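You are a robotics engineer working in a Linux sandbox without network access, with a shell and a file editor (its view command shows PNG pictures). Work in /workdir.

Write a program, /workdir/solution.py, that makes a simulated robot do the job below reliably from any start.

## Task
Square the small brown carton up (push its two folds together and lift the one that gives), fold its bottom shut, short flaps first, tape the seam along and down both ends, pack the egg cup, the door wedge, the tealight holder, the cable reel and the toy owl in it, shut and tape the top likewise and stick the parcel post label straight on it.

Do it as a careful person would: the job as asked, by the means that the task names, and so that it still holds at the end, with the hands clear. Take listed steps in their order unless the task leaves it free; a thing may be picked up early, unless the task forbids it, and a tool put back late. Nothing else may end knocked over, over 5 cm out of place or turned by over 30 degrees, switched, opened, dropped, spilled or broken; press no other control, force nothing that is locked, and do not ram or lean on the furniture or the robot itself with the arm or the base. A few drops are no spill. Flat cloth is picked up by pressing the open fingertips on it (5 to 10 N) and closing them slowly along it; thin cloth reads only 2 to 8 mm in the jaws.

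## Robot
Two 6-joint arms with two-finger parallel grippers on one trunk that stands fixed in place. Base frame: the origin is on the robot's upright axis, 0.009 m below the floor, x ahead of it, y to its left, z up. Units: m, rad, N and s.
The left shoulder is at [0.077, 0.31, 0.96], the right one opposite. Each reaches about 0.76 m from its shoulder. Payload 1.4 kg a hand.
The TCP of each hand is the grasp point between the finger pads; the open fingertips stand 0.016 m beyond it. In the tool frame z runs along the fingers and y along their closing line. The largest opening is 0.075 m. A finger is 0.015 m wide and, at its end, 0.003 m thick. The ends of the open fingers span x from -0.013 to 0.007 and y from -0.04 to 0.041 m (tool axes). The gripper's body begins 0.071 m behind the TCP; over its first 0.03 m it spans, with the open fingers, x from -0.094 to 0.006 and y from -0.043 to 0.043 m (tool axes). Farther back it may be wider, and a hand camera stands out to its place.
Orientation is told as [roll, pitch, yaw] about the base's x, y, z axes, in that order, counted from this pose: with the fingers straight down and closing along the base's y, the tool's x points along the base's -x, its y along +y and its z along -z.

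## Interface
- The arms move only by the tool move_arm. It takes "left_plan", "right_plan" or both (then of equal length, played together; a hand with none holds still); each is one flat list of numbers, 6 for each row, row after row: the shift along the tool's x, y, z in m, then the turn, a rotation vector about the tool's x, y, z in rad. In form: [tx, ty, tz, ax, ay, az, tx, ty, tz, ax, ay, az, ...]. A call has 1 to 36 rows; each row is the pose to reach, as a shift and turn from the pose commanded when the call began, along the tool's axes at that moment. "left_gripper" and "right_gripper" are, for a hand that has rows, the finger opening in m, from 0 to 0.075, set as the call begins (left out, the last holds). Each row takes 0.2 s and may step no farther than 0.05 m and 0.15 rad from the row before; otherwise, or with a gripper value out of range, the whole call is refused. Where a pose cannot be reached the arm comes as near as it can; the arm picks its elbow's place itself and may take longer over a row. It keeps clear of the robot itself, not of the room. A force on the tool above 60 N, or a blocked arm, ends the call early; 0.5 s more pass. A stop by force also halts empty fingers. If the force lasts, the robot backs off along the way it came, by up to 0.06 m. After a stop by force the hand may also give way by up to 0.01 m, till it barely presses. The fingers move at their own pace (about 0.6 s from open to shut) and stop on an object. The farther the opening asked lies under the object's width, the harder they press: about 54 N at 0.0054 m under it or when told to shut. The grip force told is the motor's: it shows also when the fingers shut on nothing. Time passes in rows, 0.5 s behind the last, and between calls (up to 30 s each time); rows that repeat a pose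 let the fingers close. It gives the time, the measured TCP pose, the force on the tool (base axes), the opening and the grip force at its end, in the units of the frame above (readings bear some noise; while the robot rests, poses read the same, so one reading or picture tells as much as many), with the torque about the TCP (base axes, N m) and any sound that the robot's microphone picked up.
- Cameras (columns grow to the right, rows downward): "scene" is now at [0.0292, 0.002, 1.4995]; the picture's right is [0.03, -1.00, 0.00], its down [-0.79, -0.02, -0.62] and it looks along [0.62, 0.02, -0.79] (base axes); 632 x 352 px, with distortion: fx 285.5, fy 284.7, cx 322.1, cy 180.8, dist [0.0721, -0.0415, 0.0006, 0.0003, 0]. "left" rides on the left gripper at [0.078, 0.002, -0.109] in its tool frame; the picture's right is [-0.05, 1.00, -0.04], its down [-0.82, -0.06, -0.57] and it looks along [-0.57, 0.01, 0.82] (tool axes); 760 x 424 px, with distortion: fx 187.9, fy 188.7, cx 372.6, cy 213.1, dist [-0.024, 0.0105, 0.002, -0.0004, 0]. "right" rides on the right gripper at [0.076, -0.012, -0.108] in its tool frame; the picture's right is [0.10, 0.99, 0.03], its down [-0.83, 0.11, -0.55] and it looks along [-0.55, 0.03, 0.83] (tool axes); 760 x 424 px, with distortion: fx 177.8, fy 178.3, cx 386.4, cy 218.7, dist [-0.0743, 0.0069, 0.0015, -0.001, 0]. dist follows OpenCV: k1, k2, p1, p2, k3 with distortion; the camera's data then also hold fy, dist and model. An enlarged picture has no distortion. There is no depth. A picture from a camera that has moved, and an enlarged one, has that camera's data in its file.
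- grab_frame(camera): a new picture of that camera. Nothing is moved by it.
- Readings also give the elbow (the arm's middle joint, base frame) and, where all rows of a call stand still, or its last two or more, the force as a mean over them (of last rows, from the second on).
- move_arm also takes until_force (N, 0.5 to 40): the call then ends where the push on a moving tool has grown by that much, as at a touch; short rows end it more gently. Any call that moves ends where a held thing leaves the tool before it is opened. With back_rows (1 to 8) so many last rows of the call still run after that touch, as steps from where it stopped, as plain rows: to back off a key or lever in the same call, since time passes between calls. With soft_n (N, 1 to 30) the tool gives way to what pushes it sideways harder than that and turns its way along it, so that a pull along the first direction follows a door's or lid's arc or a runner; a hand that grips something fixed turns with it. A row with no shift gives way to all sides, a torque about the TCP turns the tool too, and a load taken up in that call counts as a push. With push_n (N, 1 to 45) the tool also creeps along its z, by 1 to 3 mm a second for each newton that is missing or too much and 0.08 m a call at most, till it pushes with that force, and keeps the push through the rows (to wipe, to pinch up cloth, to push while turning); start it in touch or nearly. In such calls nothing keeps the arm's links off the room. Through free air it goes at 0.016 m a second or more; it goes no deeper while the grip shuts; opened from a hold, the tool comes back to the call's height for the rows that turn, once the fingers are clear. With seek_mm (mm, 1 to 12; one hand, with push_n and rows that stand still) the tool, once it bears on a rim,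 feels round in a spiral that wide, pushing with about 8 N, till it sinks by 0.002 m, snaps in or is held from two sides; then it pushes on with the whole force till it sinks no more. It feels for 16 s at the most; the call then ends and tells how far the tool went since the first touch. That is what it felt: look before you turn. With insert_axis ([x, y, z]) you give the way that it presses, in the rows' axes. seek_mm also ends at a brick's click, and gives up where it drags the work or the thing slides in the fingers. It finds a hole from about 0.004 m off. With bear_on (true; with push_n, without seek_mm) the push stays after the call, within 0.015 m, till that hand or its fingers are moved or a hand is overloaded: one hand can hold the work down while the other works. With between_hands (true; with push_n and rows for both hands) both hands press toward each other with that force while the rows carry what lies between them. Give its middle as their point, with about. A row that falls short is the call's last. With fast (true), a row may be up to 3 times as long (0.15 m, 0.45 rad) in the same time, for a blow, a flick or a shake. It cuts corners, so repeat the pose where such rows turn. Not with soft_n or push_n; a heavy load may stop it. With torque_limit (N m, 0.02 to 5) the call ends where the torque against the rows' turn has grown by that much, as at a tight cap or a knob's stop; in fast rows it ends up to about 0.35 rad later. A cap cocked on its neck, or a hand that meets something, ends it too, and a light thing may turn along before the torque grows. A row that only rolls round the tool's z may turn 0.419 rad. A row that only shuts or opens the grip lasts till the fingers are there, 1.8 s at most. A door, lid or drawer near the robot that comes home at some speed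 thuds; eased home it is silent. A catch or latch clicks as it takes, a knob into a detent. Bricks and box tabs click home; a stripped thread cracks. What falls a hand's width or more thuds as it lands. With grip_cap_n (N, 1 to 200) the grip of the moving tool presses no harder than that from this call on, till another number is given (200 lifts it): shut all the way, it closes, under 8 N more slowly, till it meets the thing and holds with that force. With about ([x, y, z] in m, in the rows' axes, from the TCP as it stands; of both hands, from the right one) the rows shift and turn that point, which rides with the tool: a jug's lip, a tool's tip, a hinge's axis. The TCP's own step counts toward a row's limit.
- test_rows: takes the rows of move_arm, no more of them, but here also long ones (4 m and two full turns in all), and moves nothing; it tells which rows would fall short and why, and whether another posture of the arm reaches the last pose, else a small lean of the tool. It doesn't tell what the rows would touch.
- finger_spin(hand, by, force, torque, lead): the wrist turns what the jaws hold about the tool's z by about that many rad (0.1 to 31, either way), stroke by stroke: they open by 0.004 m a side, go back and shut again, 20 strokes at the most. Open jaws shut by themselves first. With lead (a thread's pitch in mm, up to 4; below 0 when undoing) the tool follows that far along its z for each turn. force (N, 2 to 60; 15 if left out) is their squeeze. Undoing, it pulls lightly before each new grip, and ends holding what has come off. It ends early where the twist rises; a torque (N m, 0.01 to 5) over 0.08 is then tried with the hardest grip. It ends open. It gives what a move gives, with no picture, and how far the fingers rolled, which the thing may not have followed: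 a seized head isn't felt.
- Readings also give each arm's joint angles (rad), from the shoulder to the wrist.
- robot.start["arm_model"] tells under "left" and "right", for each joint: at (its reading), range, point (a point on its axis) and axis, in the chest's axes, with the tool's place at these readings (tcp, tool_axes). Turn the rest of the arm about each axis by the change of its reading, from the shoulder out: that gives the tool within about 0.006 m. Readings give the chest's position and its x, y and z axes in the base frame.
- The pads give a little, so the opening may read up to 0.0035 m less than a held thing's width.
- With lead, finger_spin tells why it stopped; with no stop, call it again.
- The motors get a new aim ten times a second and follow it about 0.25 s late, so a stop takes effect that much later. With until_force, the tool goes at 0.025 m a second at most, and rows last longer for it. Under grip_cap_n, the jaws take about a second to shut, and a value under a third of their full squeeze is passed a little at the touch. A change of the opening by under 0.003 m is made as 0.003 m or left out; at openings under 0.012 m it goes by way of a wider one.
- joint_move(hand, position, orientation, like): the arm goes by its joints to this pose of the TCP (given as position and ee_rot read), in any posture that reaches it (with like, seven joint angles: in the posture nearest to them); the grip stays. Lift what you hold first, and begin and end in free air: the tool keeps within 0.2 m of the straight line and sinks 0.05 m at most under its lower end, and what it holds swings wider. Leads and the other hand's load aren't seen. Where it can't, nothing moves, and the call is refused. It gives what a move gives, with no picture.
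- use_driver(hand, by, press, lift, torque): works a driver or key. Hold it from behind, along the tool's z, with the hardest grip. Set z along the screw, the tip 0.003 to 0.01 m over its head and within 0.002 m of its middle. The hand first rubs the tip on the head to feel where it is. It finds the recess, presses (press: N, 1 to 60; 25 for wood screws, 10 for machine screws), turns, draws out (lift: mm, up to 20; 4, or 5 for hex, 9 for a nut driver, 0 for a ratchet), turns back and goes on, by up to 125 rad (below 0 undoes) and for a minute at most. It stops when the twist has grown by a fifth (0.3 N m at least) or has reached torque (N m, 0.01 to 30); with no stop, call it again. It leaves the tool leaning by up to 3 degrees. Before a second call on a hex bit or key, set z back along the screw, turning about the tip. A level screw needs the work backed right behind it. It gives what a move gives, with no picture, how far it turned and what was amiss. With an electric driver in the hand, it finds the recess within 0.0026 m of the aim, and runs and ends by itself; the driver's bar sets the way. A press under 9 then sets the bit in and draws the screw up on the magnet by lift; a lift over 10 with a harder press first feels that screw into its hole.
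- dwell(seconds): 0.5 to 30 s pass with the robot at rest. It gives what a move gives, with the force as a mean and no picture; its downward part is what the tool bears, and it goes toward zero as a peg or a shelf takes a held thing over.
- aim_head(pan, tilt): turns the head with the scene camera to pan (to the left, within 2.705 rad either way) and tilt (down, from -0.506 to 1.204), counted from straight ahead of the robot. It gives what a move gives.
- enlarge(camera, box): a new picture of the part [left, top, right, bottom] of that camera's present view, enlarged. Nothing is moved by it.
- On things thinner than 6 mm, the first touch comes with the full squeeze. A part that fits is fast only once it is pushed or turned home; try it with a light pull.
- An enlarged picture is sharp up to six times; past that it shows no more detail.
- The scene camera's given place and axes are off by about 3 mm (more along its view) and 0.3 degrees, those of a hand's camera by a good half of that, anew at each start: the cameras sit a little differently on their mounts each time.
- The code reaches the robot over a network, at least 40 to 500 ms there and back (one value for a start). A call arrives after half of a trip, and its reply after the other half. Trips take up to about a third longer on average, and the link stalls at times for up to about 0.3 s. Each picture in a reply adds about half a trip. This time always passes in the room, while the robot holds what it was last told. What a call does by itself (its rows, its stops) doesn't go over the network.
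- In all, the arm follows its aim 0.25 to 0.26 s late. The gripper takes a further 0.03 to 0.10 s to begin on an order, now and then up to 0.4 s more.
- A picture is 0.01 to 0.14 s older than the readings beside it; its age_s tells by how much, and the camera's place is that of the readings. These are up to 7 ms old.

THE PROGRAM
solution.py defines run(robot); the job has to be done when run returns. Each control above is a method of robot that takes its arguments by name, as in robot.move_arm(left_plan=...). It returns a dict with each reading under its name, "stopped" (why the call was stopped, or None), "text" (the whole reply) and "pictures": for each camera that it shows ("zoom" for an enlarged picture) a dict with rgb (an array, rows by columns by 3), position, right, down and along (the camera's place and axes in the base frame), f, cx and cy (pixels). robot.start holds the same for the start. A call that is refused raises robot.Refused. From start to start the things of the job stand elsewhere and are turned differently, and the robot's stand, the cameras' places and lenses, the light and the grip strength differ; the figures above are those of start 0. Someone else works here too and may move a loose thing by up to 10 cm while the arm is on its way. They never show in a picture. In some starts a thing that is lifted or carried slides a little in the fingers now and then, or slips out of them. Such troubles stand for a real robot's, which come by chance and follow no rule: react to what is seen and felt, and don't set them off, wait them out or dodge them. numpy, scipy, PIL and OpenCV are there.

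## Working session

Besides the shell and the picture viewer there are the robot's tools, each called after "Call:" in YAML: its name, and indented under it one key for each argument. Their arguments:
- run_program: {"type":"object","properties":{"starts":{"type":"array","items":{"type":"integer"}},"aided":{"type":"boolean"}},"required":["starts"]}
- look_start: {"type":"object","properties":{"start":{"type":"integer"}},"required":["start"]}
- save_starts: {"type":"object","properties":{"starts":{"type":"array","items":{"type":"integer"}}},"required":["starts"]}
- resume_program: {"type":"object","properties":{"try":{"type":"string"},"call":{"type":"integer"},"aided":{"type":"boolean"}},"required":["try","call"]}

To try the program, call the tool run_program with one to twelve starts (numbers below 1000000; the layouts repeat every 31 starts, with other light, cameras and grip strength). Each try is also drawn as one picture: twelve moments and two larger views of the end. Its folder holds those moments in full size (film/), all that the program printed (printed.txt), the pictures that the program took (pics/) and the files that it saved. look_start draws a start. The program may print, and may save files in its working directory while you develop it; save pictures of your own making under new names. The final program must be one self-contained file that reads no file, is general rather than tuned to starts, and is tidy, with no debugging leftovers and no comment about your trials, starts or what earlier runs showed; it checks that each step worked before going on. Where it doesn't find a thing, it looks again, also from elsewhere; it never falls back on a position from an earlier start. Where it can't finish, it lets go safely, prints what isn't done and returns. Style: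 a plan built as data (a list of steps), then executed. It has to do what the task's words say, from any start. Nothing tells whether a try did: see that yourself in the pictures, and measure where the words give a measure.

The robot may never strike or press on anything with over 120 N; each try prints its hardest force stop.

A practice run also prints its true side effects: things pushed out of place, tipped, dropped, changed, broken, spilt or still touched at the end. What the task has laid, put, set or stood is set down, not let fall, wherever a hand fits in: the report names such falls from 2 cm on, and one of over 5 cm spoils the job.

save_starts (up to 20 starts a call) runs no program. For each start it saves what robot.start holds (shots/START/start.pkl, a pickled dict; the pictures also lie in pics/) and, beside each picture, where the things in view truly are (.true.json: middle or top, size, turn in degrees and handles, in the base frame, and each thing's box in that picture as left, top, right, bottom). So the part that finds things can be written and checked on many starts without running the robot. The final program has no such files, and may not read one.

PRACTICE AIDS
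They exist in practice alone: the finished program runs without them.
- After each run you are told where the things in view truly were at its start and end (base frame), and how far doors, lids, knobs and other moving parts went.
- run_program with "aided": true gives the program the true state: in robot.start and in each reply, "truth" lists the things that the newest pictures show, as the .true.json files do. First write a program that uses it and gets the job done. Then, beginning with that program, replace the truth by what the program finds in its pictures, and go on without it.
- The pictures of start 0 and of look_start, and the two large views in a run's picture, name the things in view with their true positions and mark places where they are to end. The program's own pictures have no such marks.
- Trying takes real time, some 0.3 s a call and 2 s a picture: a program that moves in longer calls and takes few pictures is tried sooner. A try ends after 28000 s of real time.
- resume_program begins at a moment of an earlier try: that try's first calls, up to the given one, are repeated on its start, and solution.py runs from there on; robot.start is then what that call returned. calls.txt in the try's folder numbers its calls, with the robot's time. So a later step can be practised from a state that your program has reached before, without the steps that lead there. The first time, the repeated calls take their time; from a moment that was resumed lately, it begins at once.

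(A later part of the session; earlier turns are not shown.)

```bash
cd /workdir && sed -n 1,140p src/tape.py; cat src/dev.py
```

```text
from carry import *  # LOCAL

# ---------------------------------------------------------------- taping

ROLLER, ROLLER_RADIUS = vec(0.235, -0.033, 0), 0.0125


def carrying(lean, roll=0, side=-1):
    """The hand on the gun's handle, with its camera toward the roller (side 1) or away from it."""
    return Pose([0.037 + 0.007 * side, 0, -0.006 * abs(math.cos(roll * DEG))], rot(AHEAD, roll * DEG) @ axes(leaning(AHEAD, lean * DEG), side * AHEAD))


TAPING = carrying(5, 0, 1)


def take_gun(bench, grasp):
    take_up(bench, 'right', 'tape gun', bench.find_gun, lambda gun: gun * grasp, 0.032 if abs(grasp.R[2, 1]) > 0.7 else 0.023, 200)


def gun_grasps(rig, gun):
    """The cost and best grasp for each way of holding the gun; the hand may come rolled, as the handle settles square in the jaws."""
    options = {(lean, face + roll, side): abs(lean - 10) / 100 + abs(roll) / 25
               for lean in range(-35, 46, 10) for face, most in ((0, 32), (90, 22), (180, 32), (270, 22))
               for side in (1, -1) for roll in np.linspace(-most, most, 9)}
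    costs = rate(rig, 'right', options, lambda *o: [before(gun * carrying(*o), gap) for gap in (0, 0.07)], 0.05,
                 [gun_boxes(gun)[1:] + rig.obstacles['table']] * 2, ('tape gun', 'table', 'arm')).reshape(-1, 9)
    return costs.min(1), [list(options)[9 * k + best] for k, best in enumerate(costs.argmin(1))]


def gun_stop(bench, gun):
    """A free place in easy reach for the gun, lying like this."""
    middle = np.r_[gun.at(0.07, 0, 0)[:2], bench.level]
    spot = bench.free_spot(vec(0.42, -0.52), 0.06, 0.13, ['tape gun'], gun.at(GUN_BALLS[::2, :3]) - middle)
    return gun.moved(np.r_[spot - middle[:2], 0])


def drag_gun(bench):
    """Drags the gun by its roller to where its handle can be taken."""
    rig, gun = bench.rig, bench.gun
    back = -heading(bearing(gun.R[:, 0]))
    stops = {turn: gun_stop(bench, gun.turned(UP, turn * DEG)) for turn in range(-75, 76, 25)}
    costs = {turn: gun_grasps(rig, stop)[0].min() + abs(turn) / 50 for turn, stop in stops.items()}

    def poses(turn, tilt, roll, side):
        start = Pose(gun.at(ROLLER) + 0.008 * UP, rot(back, roll * DEG) @ axes(leaning(back, tilt * DEG), side * back))
        end = stops[turn] * gun.inv() * start
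        return [start.back(0.06), start, end, end, end.back(0.06)]

    options = {(turn, tilt, roll, side): cost + abs(tilt) / 100 + abs(roll) / 25
               for turn, cost in costs.items() for tilt in range(-15, 80, 15) for roll in range(-30, 31, 15) for side in (1, -1)}
    best, cost = choose(rig, 'right', options, poses, 0.075, [gun_boxes(gun)[:2] + rig.obstacles['table']] * 2 + [()] * 3, ('tape gun', 'table', 'arm'))
    require(cost < UNREACHED, 'the tape gun lies out of reach')
    way = poses(*best)
    rig.travel('right', way[0], 0.075)
    bench.gun = stops[best[0]]
    rig.obstacles['tape gun'] = gun_boxes(bench.gun)
    lead(rig, 'right', way, 0.075, 200)


def lies_at(gun, place):
    return norm(gun.p - place.p) < 0.025 and gun.angle_to(place) < 10 * DEG


def move_gun(bench, place):
    """Lays the gun at this place; where one grasp does not suit both ends, it is laid down and taken anew on the way."""
    rig = bench.rig
    for _ in range(6):
        if lies_at(bench.find_gun(), place):
            return
        if gun_grasps(rig, bench.gun)[0].min() > 8 - 12 * rig.whim * rig.random.random():
            drag_gun(bench)
            continue
        stops, rated = [], []
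        firm = (level_pose(0, 0, bench.level, yaw * DEG) * lying for yaw in range(0, 360, 30) for lying in GUN_SIDES[:3])
        for more in ([bench.gun, place], (gun_stop(bench, gun) for gun in firm)):
            stops += more
            rated += [gun_grasps(rig, stop) for stop in stops[len(rated):]]
            costs = np.array([cost for cost, _ in rated])
            legs = (costs[:, None] + costs).min(-1) + 2
            if legs[0, 1] < 5.5:
                break
        onward = np.where(np.arange(len(stops)) == 1, 0, np.minimum(legs[:, 1], (legs + legs[:, 1]).min(1)))
        stop = 1 + (legs[0] + onward)[1:].argmin()
        hold = (costs[0] + costs[stop]).argmin()
        log('choose move_gun', stop, stops[stop], vec(*rated[0][1][hold]), vec(*rated[stop][1][hold]).tolist(), '%.2f' % (legs[0, stop] - 3), np.round([costs[0, hold], legs[0, 1], onward[stop]], 1))  # DEV
        take_gun(bench, carrying(*rated[0][1][hold]))
        lay_down(bench, 'right', stops[stop] * carrying(*rated[stop][1][hold]))
        bench.gun = stops[stop]  # DEV
        rig.park()
    raise Failed('the tape gun does not stay where it is laid')


def gun_place(bench, grasps, left_limit):
    """A place for the gun, right of this limit, where the hand can take it in these grasps; gives its cost too."""
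    def place(x, y, yaw):
        return level_pose(x, y, bench.level + GUN_HEIGHT, yaw * DEG)

    def unfit(gun):
        inset = bench.table.local(gun.at([(0.057, 0, 0), (0.129, 0.0265, 0), (0.15, 0, 0)]))[:, :2].min()
        leftmost = max(box.corners()[:, 1].max() for box in gun_boxes(gun))
        return 20 * shortfall(inset, 0.075) + 10 * shortfall(left_limit - leftmost, 0.09) + abs(bearing(gun.R[:, 0]) + 2) / 10

    options = itertools.product(np.arange(0.28, 0.6, 0.02), np.arange(-0.76, -0.48, 0.02), range(-130, -40, 8))
    best, cost = choose(bench.rig, 'right', {option: unfit(place(*option)) for option in options},
                        lambda *o: [(place(*o) * grasp).moved(z * UP) for grasp in grasps for z in (0, 0.07)],
                        0.05, None, ('tape gun', 'table', 'carton', 'arm'))
    return place(*best), cost


def lay_gun_aside(bench):
    """Clears the flat carton's right fold, if possible with the gun lying ready for taping."""
    bench.squaring_place = squaring_place(bench)
    limit = min(fold.at(right_fold(0))[1] for fold in (left_fold(bench), bench.squaring_place))
    place, cost = gun_place(bench, [TAPING, carrying(15)], limit)
    bench.gun_rest = place if cost < 1.5 else None
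    move_gun(bench, bench.gun_rest or gun_place(bench, [carrying(25)], limit)[0])


def lay_gun_ready(bench):
    bench.gun_rest = bench.gun_rest or gun_place(bench, [TAPING, carrying(15)], bench.packing_spot[1] - 0.12)[0]
    move_gun(bench, bench.gun_rest)


def put_gun_back(bench):
    rig = bench.rig
    rig.obstacles['its place'] = gun_boxes(bench.gun_home)
    spot = bench.free_spot(bench.carton.pose.p, 0.16, 0.11, ['carton'])
    del rig.obstacles['its place']
    set_carton(bench, spot, bearing(bench.carton.pose.R[:, 0]))
    rig.park()
    move_gun(bench, bench.gun_home)


def present_grasp(bench):
    """How the gun sits in the jaws. If it has swung far, the table is to straighten it as it is laid back."""
    bench.confirm_load('right')
    hand, bench.rig.held['right'] = bench.rig.pose('right'), None
    grasp = see_grasp(bench.rig.look('right'), bench.view_of(hand.at(0.13, 0, 0), 0.42), bench.level, hand, TAPING)
    bench.hold('right', 'tape gun', bench.gun * grasp)
    bench.taken['right'] = bench.gun * Pose(grasp.p, TAPING.toward(grasp, 0.4).R)
# ---- development aids (not part of the final program) ----
import pickle, json, time, glob, os
np.set_printoptions(precision=4, suppress=True, linewidth=170)
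Pose.__repr__ = lambda s: '[%.4f %.4f %.4f | %.1f %.1f %.1f]' % (*s.p, *np.degrees(to_rpy(s.R)))
_LOG = open('log.txt', 'w')
_STD = ('clock', 'left_', 'right_', 'chest', 'head pan', 'left joints allow', 'right joints allow')
_call0 = Rig.call
def log(*a):
    print(*a, file=_LOG); _LOG.flush()
def _short(n): return n.replace('small brown carton ', '').replace('small brown ', '')
def _call(self, name, **k):
    if not hasattr(self, 'n'):
        self.n = 0; self.T = {_short(t['name']): dict(t, n=0) for t in self.robot.start.get('truth', [])}
    self.n += 1
    try:
        r = _call0(self, name, **k)
    except Exception as e:
        log('#%d %s REFUSED %s' % (self.n, name, e)); raise
    extra = [l for l in r['text'].split('\n') if not l.startswith(_STD)] if name not in ('enlarge', 'grab_frame') else []
    opts = {a: (round(b, 4) if isinstance(b, float) else b) for a, b in k.items() if not a.endswith('_plan') and a not in ('position', 'orientation', 'like')}
    s = '#%d %s t=%s %s' % (self.n, name, r.get('clock'), opts or '')
    if name not in ('enlarge', 'grab_frame') and 'left_position' in r:
        for h in HANDS:
            if h + '_plan' in k or k.get('hand') == h or name == 'dwell':
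                s += '\n     %s %s F%s w%.4f' % (h[0], self.pose(h), r[h + '_wrist_force'], self.width(h))
    if extra: s += '\n     !! ' + ' | '.join(extra)
    log(s)
    for t in r.get('truth', []): self.T[_short(t['name'])] = dict(t, n=self.n)
    rec = {a: b for a, b in r.items() if a != 'pictures'}
    rec['name'] = name; rec['args'] = k; rec['n'] = self.n
    rec['cams'] = {c: {a: b for a, b in p.items() if a != 'rgb'} for c, p in r.get('pictures', {}).items()}
    rec['offset'] = {h: self.offset[h].copy() for h in HANDS}
    rec['sent'] = {h: (self.sent[h].p, self.sent[h].R) for h in HANDS}
    with open('rec.pkl', 'ab') as f: pickle.dump(rec, f)
    return r
Rig.call = _call
def truth0(robot):
    return {_short(t['name']): dict(t, n=0) for t in robot.start.get('truth', [])}
def zoom_at(g, cam, P, half, v=None):
    v = v or g.look(cam)
    c = v.project(np.asarray(P, float))
    hw = half; hh = half * v.h / v.w
    c = np.clip(c, [hw, hh], [v.w - hw, v.h - hh])
    return g.look(cam, [c[0] - hw, c[1] - hh, c[0] + hw, c[1] + hh])
def angles(g):
    return ' '.join('%s:%s%s' % (''.join(w[0] for w in n.split()), int(t['now']), '' if t['n'] >= g.n - 3 else '?') for n, t in sorted(g.T.items()) if 'now' in t)
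def _plain(o):
    if isinstance(o, dict): return {k: _plain(v) for k, v in o.items() if k != 'pictures'}
    if isinstance(o, (list, tuple)): return type(o)(_plain(v) for v in o)
    if type(o).__name__ in globals() and hasattr(o, '__dict__') and not isinstance(o, type):
        return {'__cls__': type(o).__name__, **{k: _plain(v) for k, v in o.__dict__.items() if k not in ('robot','rgb','shades','warm')}}
    return o
def _live(o):
    if isinstance(o, dict):
        d = {k: _live(v) for k, v in o.items() if k != '__cls__'}
        if '__cls__' not in o: return d
        x = object.__new__(globals()[o['__cls__']]); x.__dict__.update(d); return x
    if isinstance(o, (list, tuple)): return type(o)(_live(v) for v in o)
    return o
def checkpoint(g, state, tag=''):
    """state: anything; g is stored in it or beside it"""
    pickle.dump(_plain(state), open('ck_%d.pkl' % g.n, 'wb')); log('== CHECKPOINT', g.n, tag)
def restore(run, n):
    d = glob.glob('/workdir/runs/%s*' % run if 'start' not in run else '/workdir/runs/' + run)[0]
    k = max(k for k in (int(f.split('ck_')[1][:-4]) for f in glob.glob(d + '/ck_*')) if k <= n)
    state = _live(pickle.load(open(d + '/ck_%d.pkl' % k, 'rb'))); g = getattr(state, 'rig', state)
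    with open(d + '/rec.pkl', 'rb') as f:
        while g.n < n:
            r = pickle.load(f)
            if r['n'] <= k: continue
            g.n = r['n']
            if 'left_position' in r: g.now = r
            for t in r.get('truth', []): g.T[_short(t['name'])] = dict(t, n=g.n)
            for h in HANDS:
                if h + '_plan' in r['args']:
                    w = r['args'][h + '_plan'][-6:]; g.aim[h] = Aim(g.pose(h))
                    g.sent[h] = g.reading(h) if r['stopped'] or 'out of reach' in r['text'] else Pose(*r['sent'][h]) * Pose(w[:3], rotv(w[3:]))
    return state
def state(b,tag=''):
    g=b.rig; c=g.T.get('carton'); log('>>',tag,*[np.round(g.force(h),1) for h in HANDS],*((c['centre'],c['yaw'],c['tilt'],angles(g)) if c else ()))
def compare(b,first=False):
    g=b.rig; t=g.T.get('carton'); c=b.carton
    if not t: return
    if first: g.bias=c.pose.p-(vec(*t['centre'])+0.075*heading(t['yaw']*DEG)+[0,0,.0043]); log('bias',np.round(g.bias*1000,1))
    else: log('  true',np.round((c.pose.p-g.bias-t['centre'])*1000),t['yaw'],t['tilt'],angles(g))
def true_item(b,name):
    t=b.rig.T.get(name); return t and (np.round(b.carton.pose.local(t['centre']+b.rig.bias),3),t['tilt'])
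def begin_step(b,name):
    log('=====',name,'attempt',b.attempt,'call',getattr(b.rig,'n',0),'t',b.rig.now['clock'],'cpu %.0f'%time.process_time())
    if b.attempt==0 and hasattr(b.rig,'n') and name!='let go':
        b.index+=1; pickle.dump(_plain(b),open('ck_%d.pkl'%b.rig.n,'wb'))
    if b.index>=STOP or b.fails>=FAILS: raise SystemExit
def failed_step(b,trouble):
    log('XXXXX',trouble,'call',b.rig.n); b.fails+=1
    if not isinstance(trouble,Failed):
        import traceback; log(traceback.format_exc())
    if b.carton: b.view_of(b.carton.pose.p,.42); state(b)
_require=require
def require(ok,trouble):
    if not ok and any(s in trouble for s in SOFT): log('SOFT',trouble)
    else: _require(ok,trouble)
def dev_begin(b,plan):
    b.index=b.fails=0
    if RESUME:
        robot=b.rig.robot; b=restore(*RESUME); b.rig.robot=robot; del plan[:b.index]; b.index-=1; b.fails=0; b.rig.__dict__.setdefault('random',np.random.default_rng(0)); b.__dict__.setdefault('lane',0.0); b.__dict__.setdefault('alarm',Pose(np.zeros(3)))
    return b
def log_choice(hand,o,cost,costs):
    import sys; f=sys._getframe(2); n=f.f_code.co_name
    if n=='lead_by_flap': return
    if n!='plan_label' and f.f_back.f_code.co_name not in('pass_over','<dictcomp>'): log('choose',n,hand[0],np.round(o,2).tolist(),'%.2f'%cost,np.round(costs,1) if cost>1 else '')
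```

```bash
cd /workdir && cat tmp/ck.py; cat tmp/mv.py; ls runs | tail -14; ls runs/074_start1026 | head -20
```

```text
"""load a checkpoint with the present solution.py: g (globals), b (bench)"""
import sys,os,runpy
sys.path.insert(0,'/workdir/src')
from tools import *
os.makedirs('/workdir/tmp/w',exist_ok=True); os.chdir('/workdir/tmp/w')
G=runpy.run_path('/workdir/solution.py'); g=G['run'].__globals__
g['log']=print
def ck(run,n):
    b=g['restore'](run.replace('s','_start'),n); b.rig.whim=0; b.__dict__.setdefault('lane',0.); return b
"""mv.py run name...: when things moved (truth)"""
import sys; sys.path.insert(0,'/workdir/src')
from tools import *
last={}
for r in recs(sys.argv[1].replace('s','_start')):
    for t in r.get('truth',[]):
        n=short(t['name'])
        if any(a in n for a in sys.argv[2:]) and ('centre' in t or 'top' in t):
            c=vec(*t.get('centre',t.get('top')))
            if n not in last or norm(c-last[n])>.006: print(r['n'],n,c,t.get('yaw'),t.get('tilt')); last[n]=c
072_start1023
073_start22
074_start1024
074_start1025
074_start1026
074_start1027
074_start1028
074_start1029
074_start1030
074_start1032
074_start1037
074_start1045
074_start1048
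074_start1052
calls.txt
ck_106.pkl
ck_117.pkl
ck_118.pkl
ck_14.pkl
ck_180.pkl
ck_216.pkl
ck_254.pkl
ck_286.pkl
ck_341.pkl
ck_36.pkl
ck_366.pkl
ck_405.pkl
ck_444.pkl
ck_483.pkl
ck_522.pkl
ck_563.pkl
ck_58.pkl
ck_614.pkl
ck_651.pkl
```

```bash
cd /workdir && for r in runs/07[0-4]_*; do n=$(grep -ac "leant" $r/log.txt 2>/dev/null); [ "${n:-0}" != 0 ] && echo $r $n; done; awk '/^#27[0-8] /,/^#279 /' runs/074_start1026/log.txt | cut -c1-260 | head -60
```

```text
runs/070_start16 1
runs/070_start58 1
runs/072_start1012 1
runs/072_start1022 1
runs/074_start1026 6
runs/074_start1028 2
runs/074_start1030 5
runs/074_start1037 1
#270 enlarge t=None {'camera': 'scene', 'box': [220, 106, 440, 229]}
carton [ 0.3976 -0.1896  0.8696] yaw -137.6 corner 89.1 [ 1. -0.  0.  1. 90. 90. 90. 90.] share 0.92 cover 1.00 off [-0. -0.  0.]
#271 move_arm t=925.4 
     l [0.3430 -0.1134 0.8523 | 1.3 -77.2 -94.5] F[-4.9, 4.9, 0.0] w0.0000
     r [0.4516 -0.2633 0.8454 | -1.9 62.5 -95.4] F[3.3, -4.4, -1.5] w0.0000
#272 move_arm t=929.8 
     l [0.4493 -0.1146 0.8517 | -8.0 -77.0 -86.4] F[2.5, 5.8, 1.4] w0.0000
     r [0.3531 -0.2773 0.8642 | -39.5 71.4 -147.0] F[-1.1, -5.2, 2.8] w0.0000
     !! the right forearm leant on something, up to 15 N
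#273 move_arm t=931.4 
     l [0.4697 -0.1043 0.8540 | 1.3 -77.4 -94.4] F[-0.1, 0.6, -0.2] w0.0000
     r [0.3278 -0.2838 0.8623 | -35.4 69.3 -139.8] F[3.4, 2.1, 5.0] w0.0000
     !! the right forearm leant on something, up to 21 N
#274 enlarge t=None {'camera': 'scene', 'box': [221, 108, 441, 231]}
carton [ 0.4006 -0.1916  0.8696] yaw -43.5 corner 89.2 [ 1.  1.  1.  1. 90. 90. 90. 90.] share 0.87 cover 0.99 off [11. -2.  0.]
  true [-54. -56.  -1.] 137.0 90 bbf:90 btf:0 bw:89 fbf:90 ftf:0 lbf:93 ltf:1? lw:91 rbf:91 rtf:0? rw:91
#275 move_arm t=939.5 
     l [0.1745 0.5615 0.9757 | -4.1 -7.7 61.9] F[0.6, 1.6, 0.1] w0.0000
     !! the right forearm leant on something, up to 23 N
#276 move_arm t=940.8 
     l [0.1006 0.5238 0.9986 | -0.3 -0.0 74.4] F[0.6, 1.6, 2.0] w0.0000
     !! the right forearm leant on something, up to 22 N
#277 move_arm t=945.4 
     r [0.1014 -0.5194 0.9944 | 0.2 0.6 -74.6] F[0.4, 0.0, 0.7] w0.0000
     !! the right forearm leant on something, up to 22 N
#278 enlarge t=None {'camera': 'scene', 'box': [220, 105, 440, 228]}
carton [ 0.4008 -0.1918  0.8696] yaw -43.5 corner 89.1 [ 1.  1.  1.  2. 90. 90. 90. 90.] share 0.97 cover 0.99 off [ 0. -0. -0.]
  true [-54. -56.  -1.] 137.0 90 bbf:90 btf:0 bw:89 fbf:90 ftf:0? lbf:93 ltf:1? lw:91 rbf:91 rtf:0? rw:91
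tape [ 0.32 -0.01 -0.01 -0.01]
tape [0.3  0.3  0.29 0.28]
steer 0.7 l 0,0,0,0 r 2,1,1,1
#279 move_arm t=954.7 {'left_gripper': 0.0}
```

```bash
cd /workdir && cat src/kin.py | sed -n 95,250p
```

```text
def wrap(angle, period=2 * math.pi):
    return (angle + period / 2) % period - period / 2


class Pose:
    """A place and three axes (the columns of R)."""

    def __init__(self, p, R=None):
        self.p = np.array(p, float)
        self.R = np.eye(3) if R is None else np.array(R, float)

    def __mul__(self, other):
        return Pose(self.p + self.R @ other.p, self.R @ other.R)

    def inv(self):
        return Pose(-self.R.T @ self.p, self.R.T)

    def at(self, *local):
        return np.asarray(local[0] if len(local) == 1 else local, float) @ self.R.T + self.p

    def local(self, points):
        return (np.asarray(points, float) - self.p) @ self.R

    def moved(self, shift):
        return Pose(self.p + shift, self.R)

    def back(self, distance):
        return Pose(self.p - distance * self.R[:, 2], self.R)

    def turned(self, axis, angle, about=None):
        R = rot(axis, angle)
        about = self.p if about is None else about
        return Pose(about + R @ (self.p - about), R @ self.R)

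    def toward(self, other, share):
        return Pose(self.p + share * (other.p - self.p), rotv(share * rlog(other.R @ self.R.T)) @ self.R)

    def angle_to(self, other):
        return float(norm(rlog(other.R @ self.R.T)))


class Box:
    """A block, given by the pose of its middle and its half sizes."""
    SIGNS = np.array(list(itertools.product((-1, 1), repeat=3)), float)

    def __init__(self, pose, half):
        self.pose, self.half = pose, np.array(half, float)

    def corners(self):
        return self.pose.at(self.SIGNS * self.half)

    def distance(self, points):
        d = np.abs(self.pose.local(points)) - self.half
        return norm(np.maximum(d, 0)) + np.minimum(d.max(-1), 0)


# ---------------------------------------------------------------- the arms

class Arm:
    """An arm's kinematics. Its joints: swivel, shoulder, elbow, wrist pitch, wrist yaw and roll."""
    LINKS = np.array([[0.02, 0, 0], [0, 0, 0.264], [0.245, 0, 0.06], [0, 0, -0.074], [0, 0, 0], [-0.044, 0, -0.1663]])
    SHAFTS = (2, 1, 1, 1, 0, 2)
    ZERO = vec(0, 0, 1, 1, 0, 0) * math.pi / 2
    LOW = vec(-2.5, -1.536, 0.035, -1.536, -1.536, -2.059)
    HIGH = vec(2.5, 2.059, 3.054, 1.536, 1.536, 2.059)
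    STIFFNESS = vec(80, 80, 80, 10, 10, 10)
    FRICTION = vec(0.3, 1.2, 0.8, 0.05, 0.07, 0.04)
    WAYS = unit([way for way in itertools.product((-1, 0, 1), repeat=3) if any(way)])
    # balls (x, y, z, radius) that cover a finger and the rest of the hand, in the tool's axes
    FINGER = np.array([[0, .002, .011, .006], [-.004, .003, -.001, .009], [-.001, .006, -.018, .010],
                       [-.018, .005, -.014, .010], [-.005, .009, -.036, .013], [-.033, .008, -.03, .012],
                       [-.008, .014, -.058, .016], [-.048, .012, -.048, .014], [-.072, .014, -.066, .016]])
    HAND = np.array([[x, y, -.088, .02] for x in (-.008, -.043, -.078) for y in (-.027, 0, .027)] +
                    [[-.044, 0, -.12, .032], [-.044, 0, -.166, .045], [.015, 0, -.125, .012],
                     [.045, 0, -.125, .012], [.085, 0, -.122, .028]])
    # among all the balls: the camera and what is held, those at the shoulder and those from there to past the elbow
    OUTRIGGERS, SHOULDER, UPPER = slice(31, -9), slice(-9, -7), slice(-9, -2)

    def __init__(self, hand):
        self.side = 1 if hand == 'right' else -1
        self.shift = np.zeros(3)

    @property
    def base(self):
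        return vec(0.06, -0.3 * self.side, 0.96) + self.shift

    def joints(self, reading):
        s = self.side
        return vec(s * reading[0], reading[1], reading[3], reading[4], s * (math.pi / 2 - reading[5]), -s * reading[6])

    def chain(self, q):
        """The tool's place and axes, and each joint's place and shaft; q may be an array of postures."""
        q = np.asarray(q, float) - self.ZERO
        p, R = self.base + np.zeros(q.shape[:-1] + (3,)), np.eye(3)
        points, shafts = [], []
        for i, shaft in enumerate(self.SHAFTS):
            R = R @ spins(shaft, q[..., i])
            points.append(p)
            shafts.append(R[..., shaft])
            p = p + R @ self.LINKS[i]
        return p, R @ R_DOWN, np.stack(points, -2), np.stack(shafts, -2)

    def forward(self, q):
        return Pose(*self.chain(q)[:2])

    def inverse(self, poses):
        """The postures for a list of poses, and the room (rad) that each has to the arm's limits."""
        return self.solve(np.array([pose.p for pose in poses]), np.array([pose.R for pose in poses]))

    def solve(self, p, R):
        R = R @ R_DOWN
        wrist = p - R @ self.LINKS[5] - self.base
        swivel = np.arctan2(wrist[:, 1], wrist[:, 0])
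        M = spins(2, -swivel) @ R
        pitch = wrap(np.arctan2(M[:, 0, 2], M[:, 2, 2]) + 1.0) - 1.0
        link = -self.LINKS[3, 2]
        out = norm(wrist[:, :2]) - self.LINKS[0, 0] + link * np.sin(pitch)
        up = wrist[:, 2] + link * np.cos(pitch)
        upper, fore = self.LINKS[1, 2], norm(self.LINKS[2])
        cosine = (out ** 2 + up ** 2 - upper ** 2 - fore ** 2) / (2 * upper * fore)
        bend = np.arccos(np.clip(cosine, -1, 1))
        shoulder = np.arctan2(out, up) - np.arctan2(fore * np.sin(bend), upper + fore * np.cos(bend))
        elbow = bend + math.atan2(self.LINKS[2, 2], self.LINKS[2, 0])
        q = np.column_stack([swivel, shoulder, elbow, pitch + math.pi - shoulder - elbow,
                             -np.arcsin(np.clip(M[:, 1, 2], -1, 1)), np.arctan2(M[:, 1, 0], M[:, 1, 1])])
        stretch = 8 * (upper + fore - 0.004 - np.hypot(out, up))
        return q, np.minimum(np.minimum(q - self.LOW, self.HIGH - q).min(1), stretch)

    def reachable(self, pose):
        """The pose itself or, if it is just out of reach, the same place with the tool turned as little as need be."""
        for angle in np.arange(0, 25, 1.5) * DEG:
            R = Rotation.from_rotvec(angle * self.WAYS).as_matrix() @ pose.R
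            slack = self.solve(pose.p, R)[1]
            if slack.max() > 0:
                return Pose(pose.p, R[slack.argmax()])
        raise Failed('the %s arm cannot reach there' % HANDS[self.side > 0])

    def torques(self, q, force, point):
        """What the joints must give for the tool to exert this force at a point given in its own axes."""
        p, R, points, shafts = self.chain(q)
        at = p + np.einsum('...ij,...j->...i', R, point)
        return np.einsum('...ji,...i->...j', np.cross(shafts, at[..., None, :] - points), force)

    def balls(self, q, opening, held=None):
        """Middles and radii of balls that cover the fingers (first), the hand, what it holds and the links."""
        p, R, points, _ = self.chain(q)
        finger = self.FINGER + [0, opening / 2, 0, 0]
        local = np.vstack([finger, finger * [1, -1, 1, 1], self.HAND] + ([] if held is None else [held]))
        middles = [p[..., None, :] + np.einsum('...ij,kj->...ki', R, local[:, :3])]
        for joint, shares in ((1, (0.0, 0.25, 0.5, 0.75, 1.0)), (2, (0.25, 0.5, 0.75, 1.0))):
            a, b = points[..., joint, None, :], points[..., joint + 1, None, :]
            middles.append(a + vec(*shares)[:, None] * (b - a))
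        return np.concatenate(middles, -2), np.r_[local[:, 3], .055, .05, .045, .045, .06, .065, .05, .04, .045]
```

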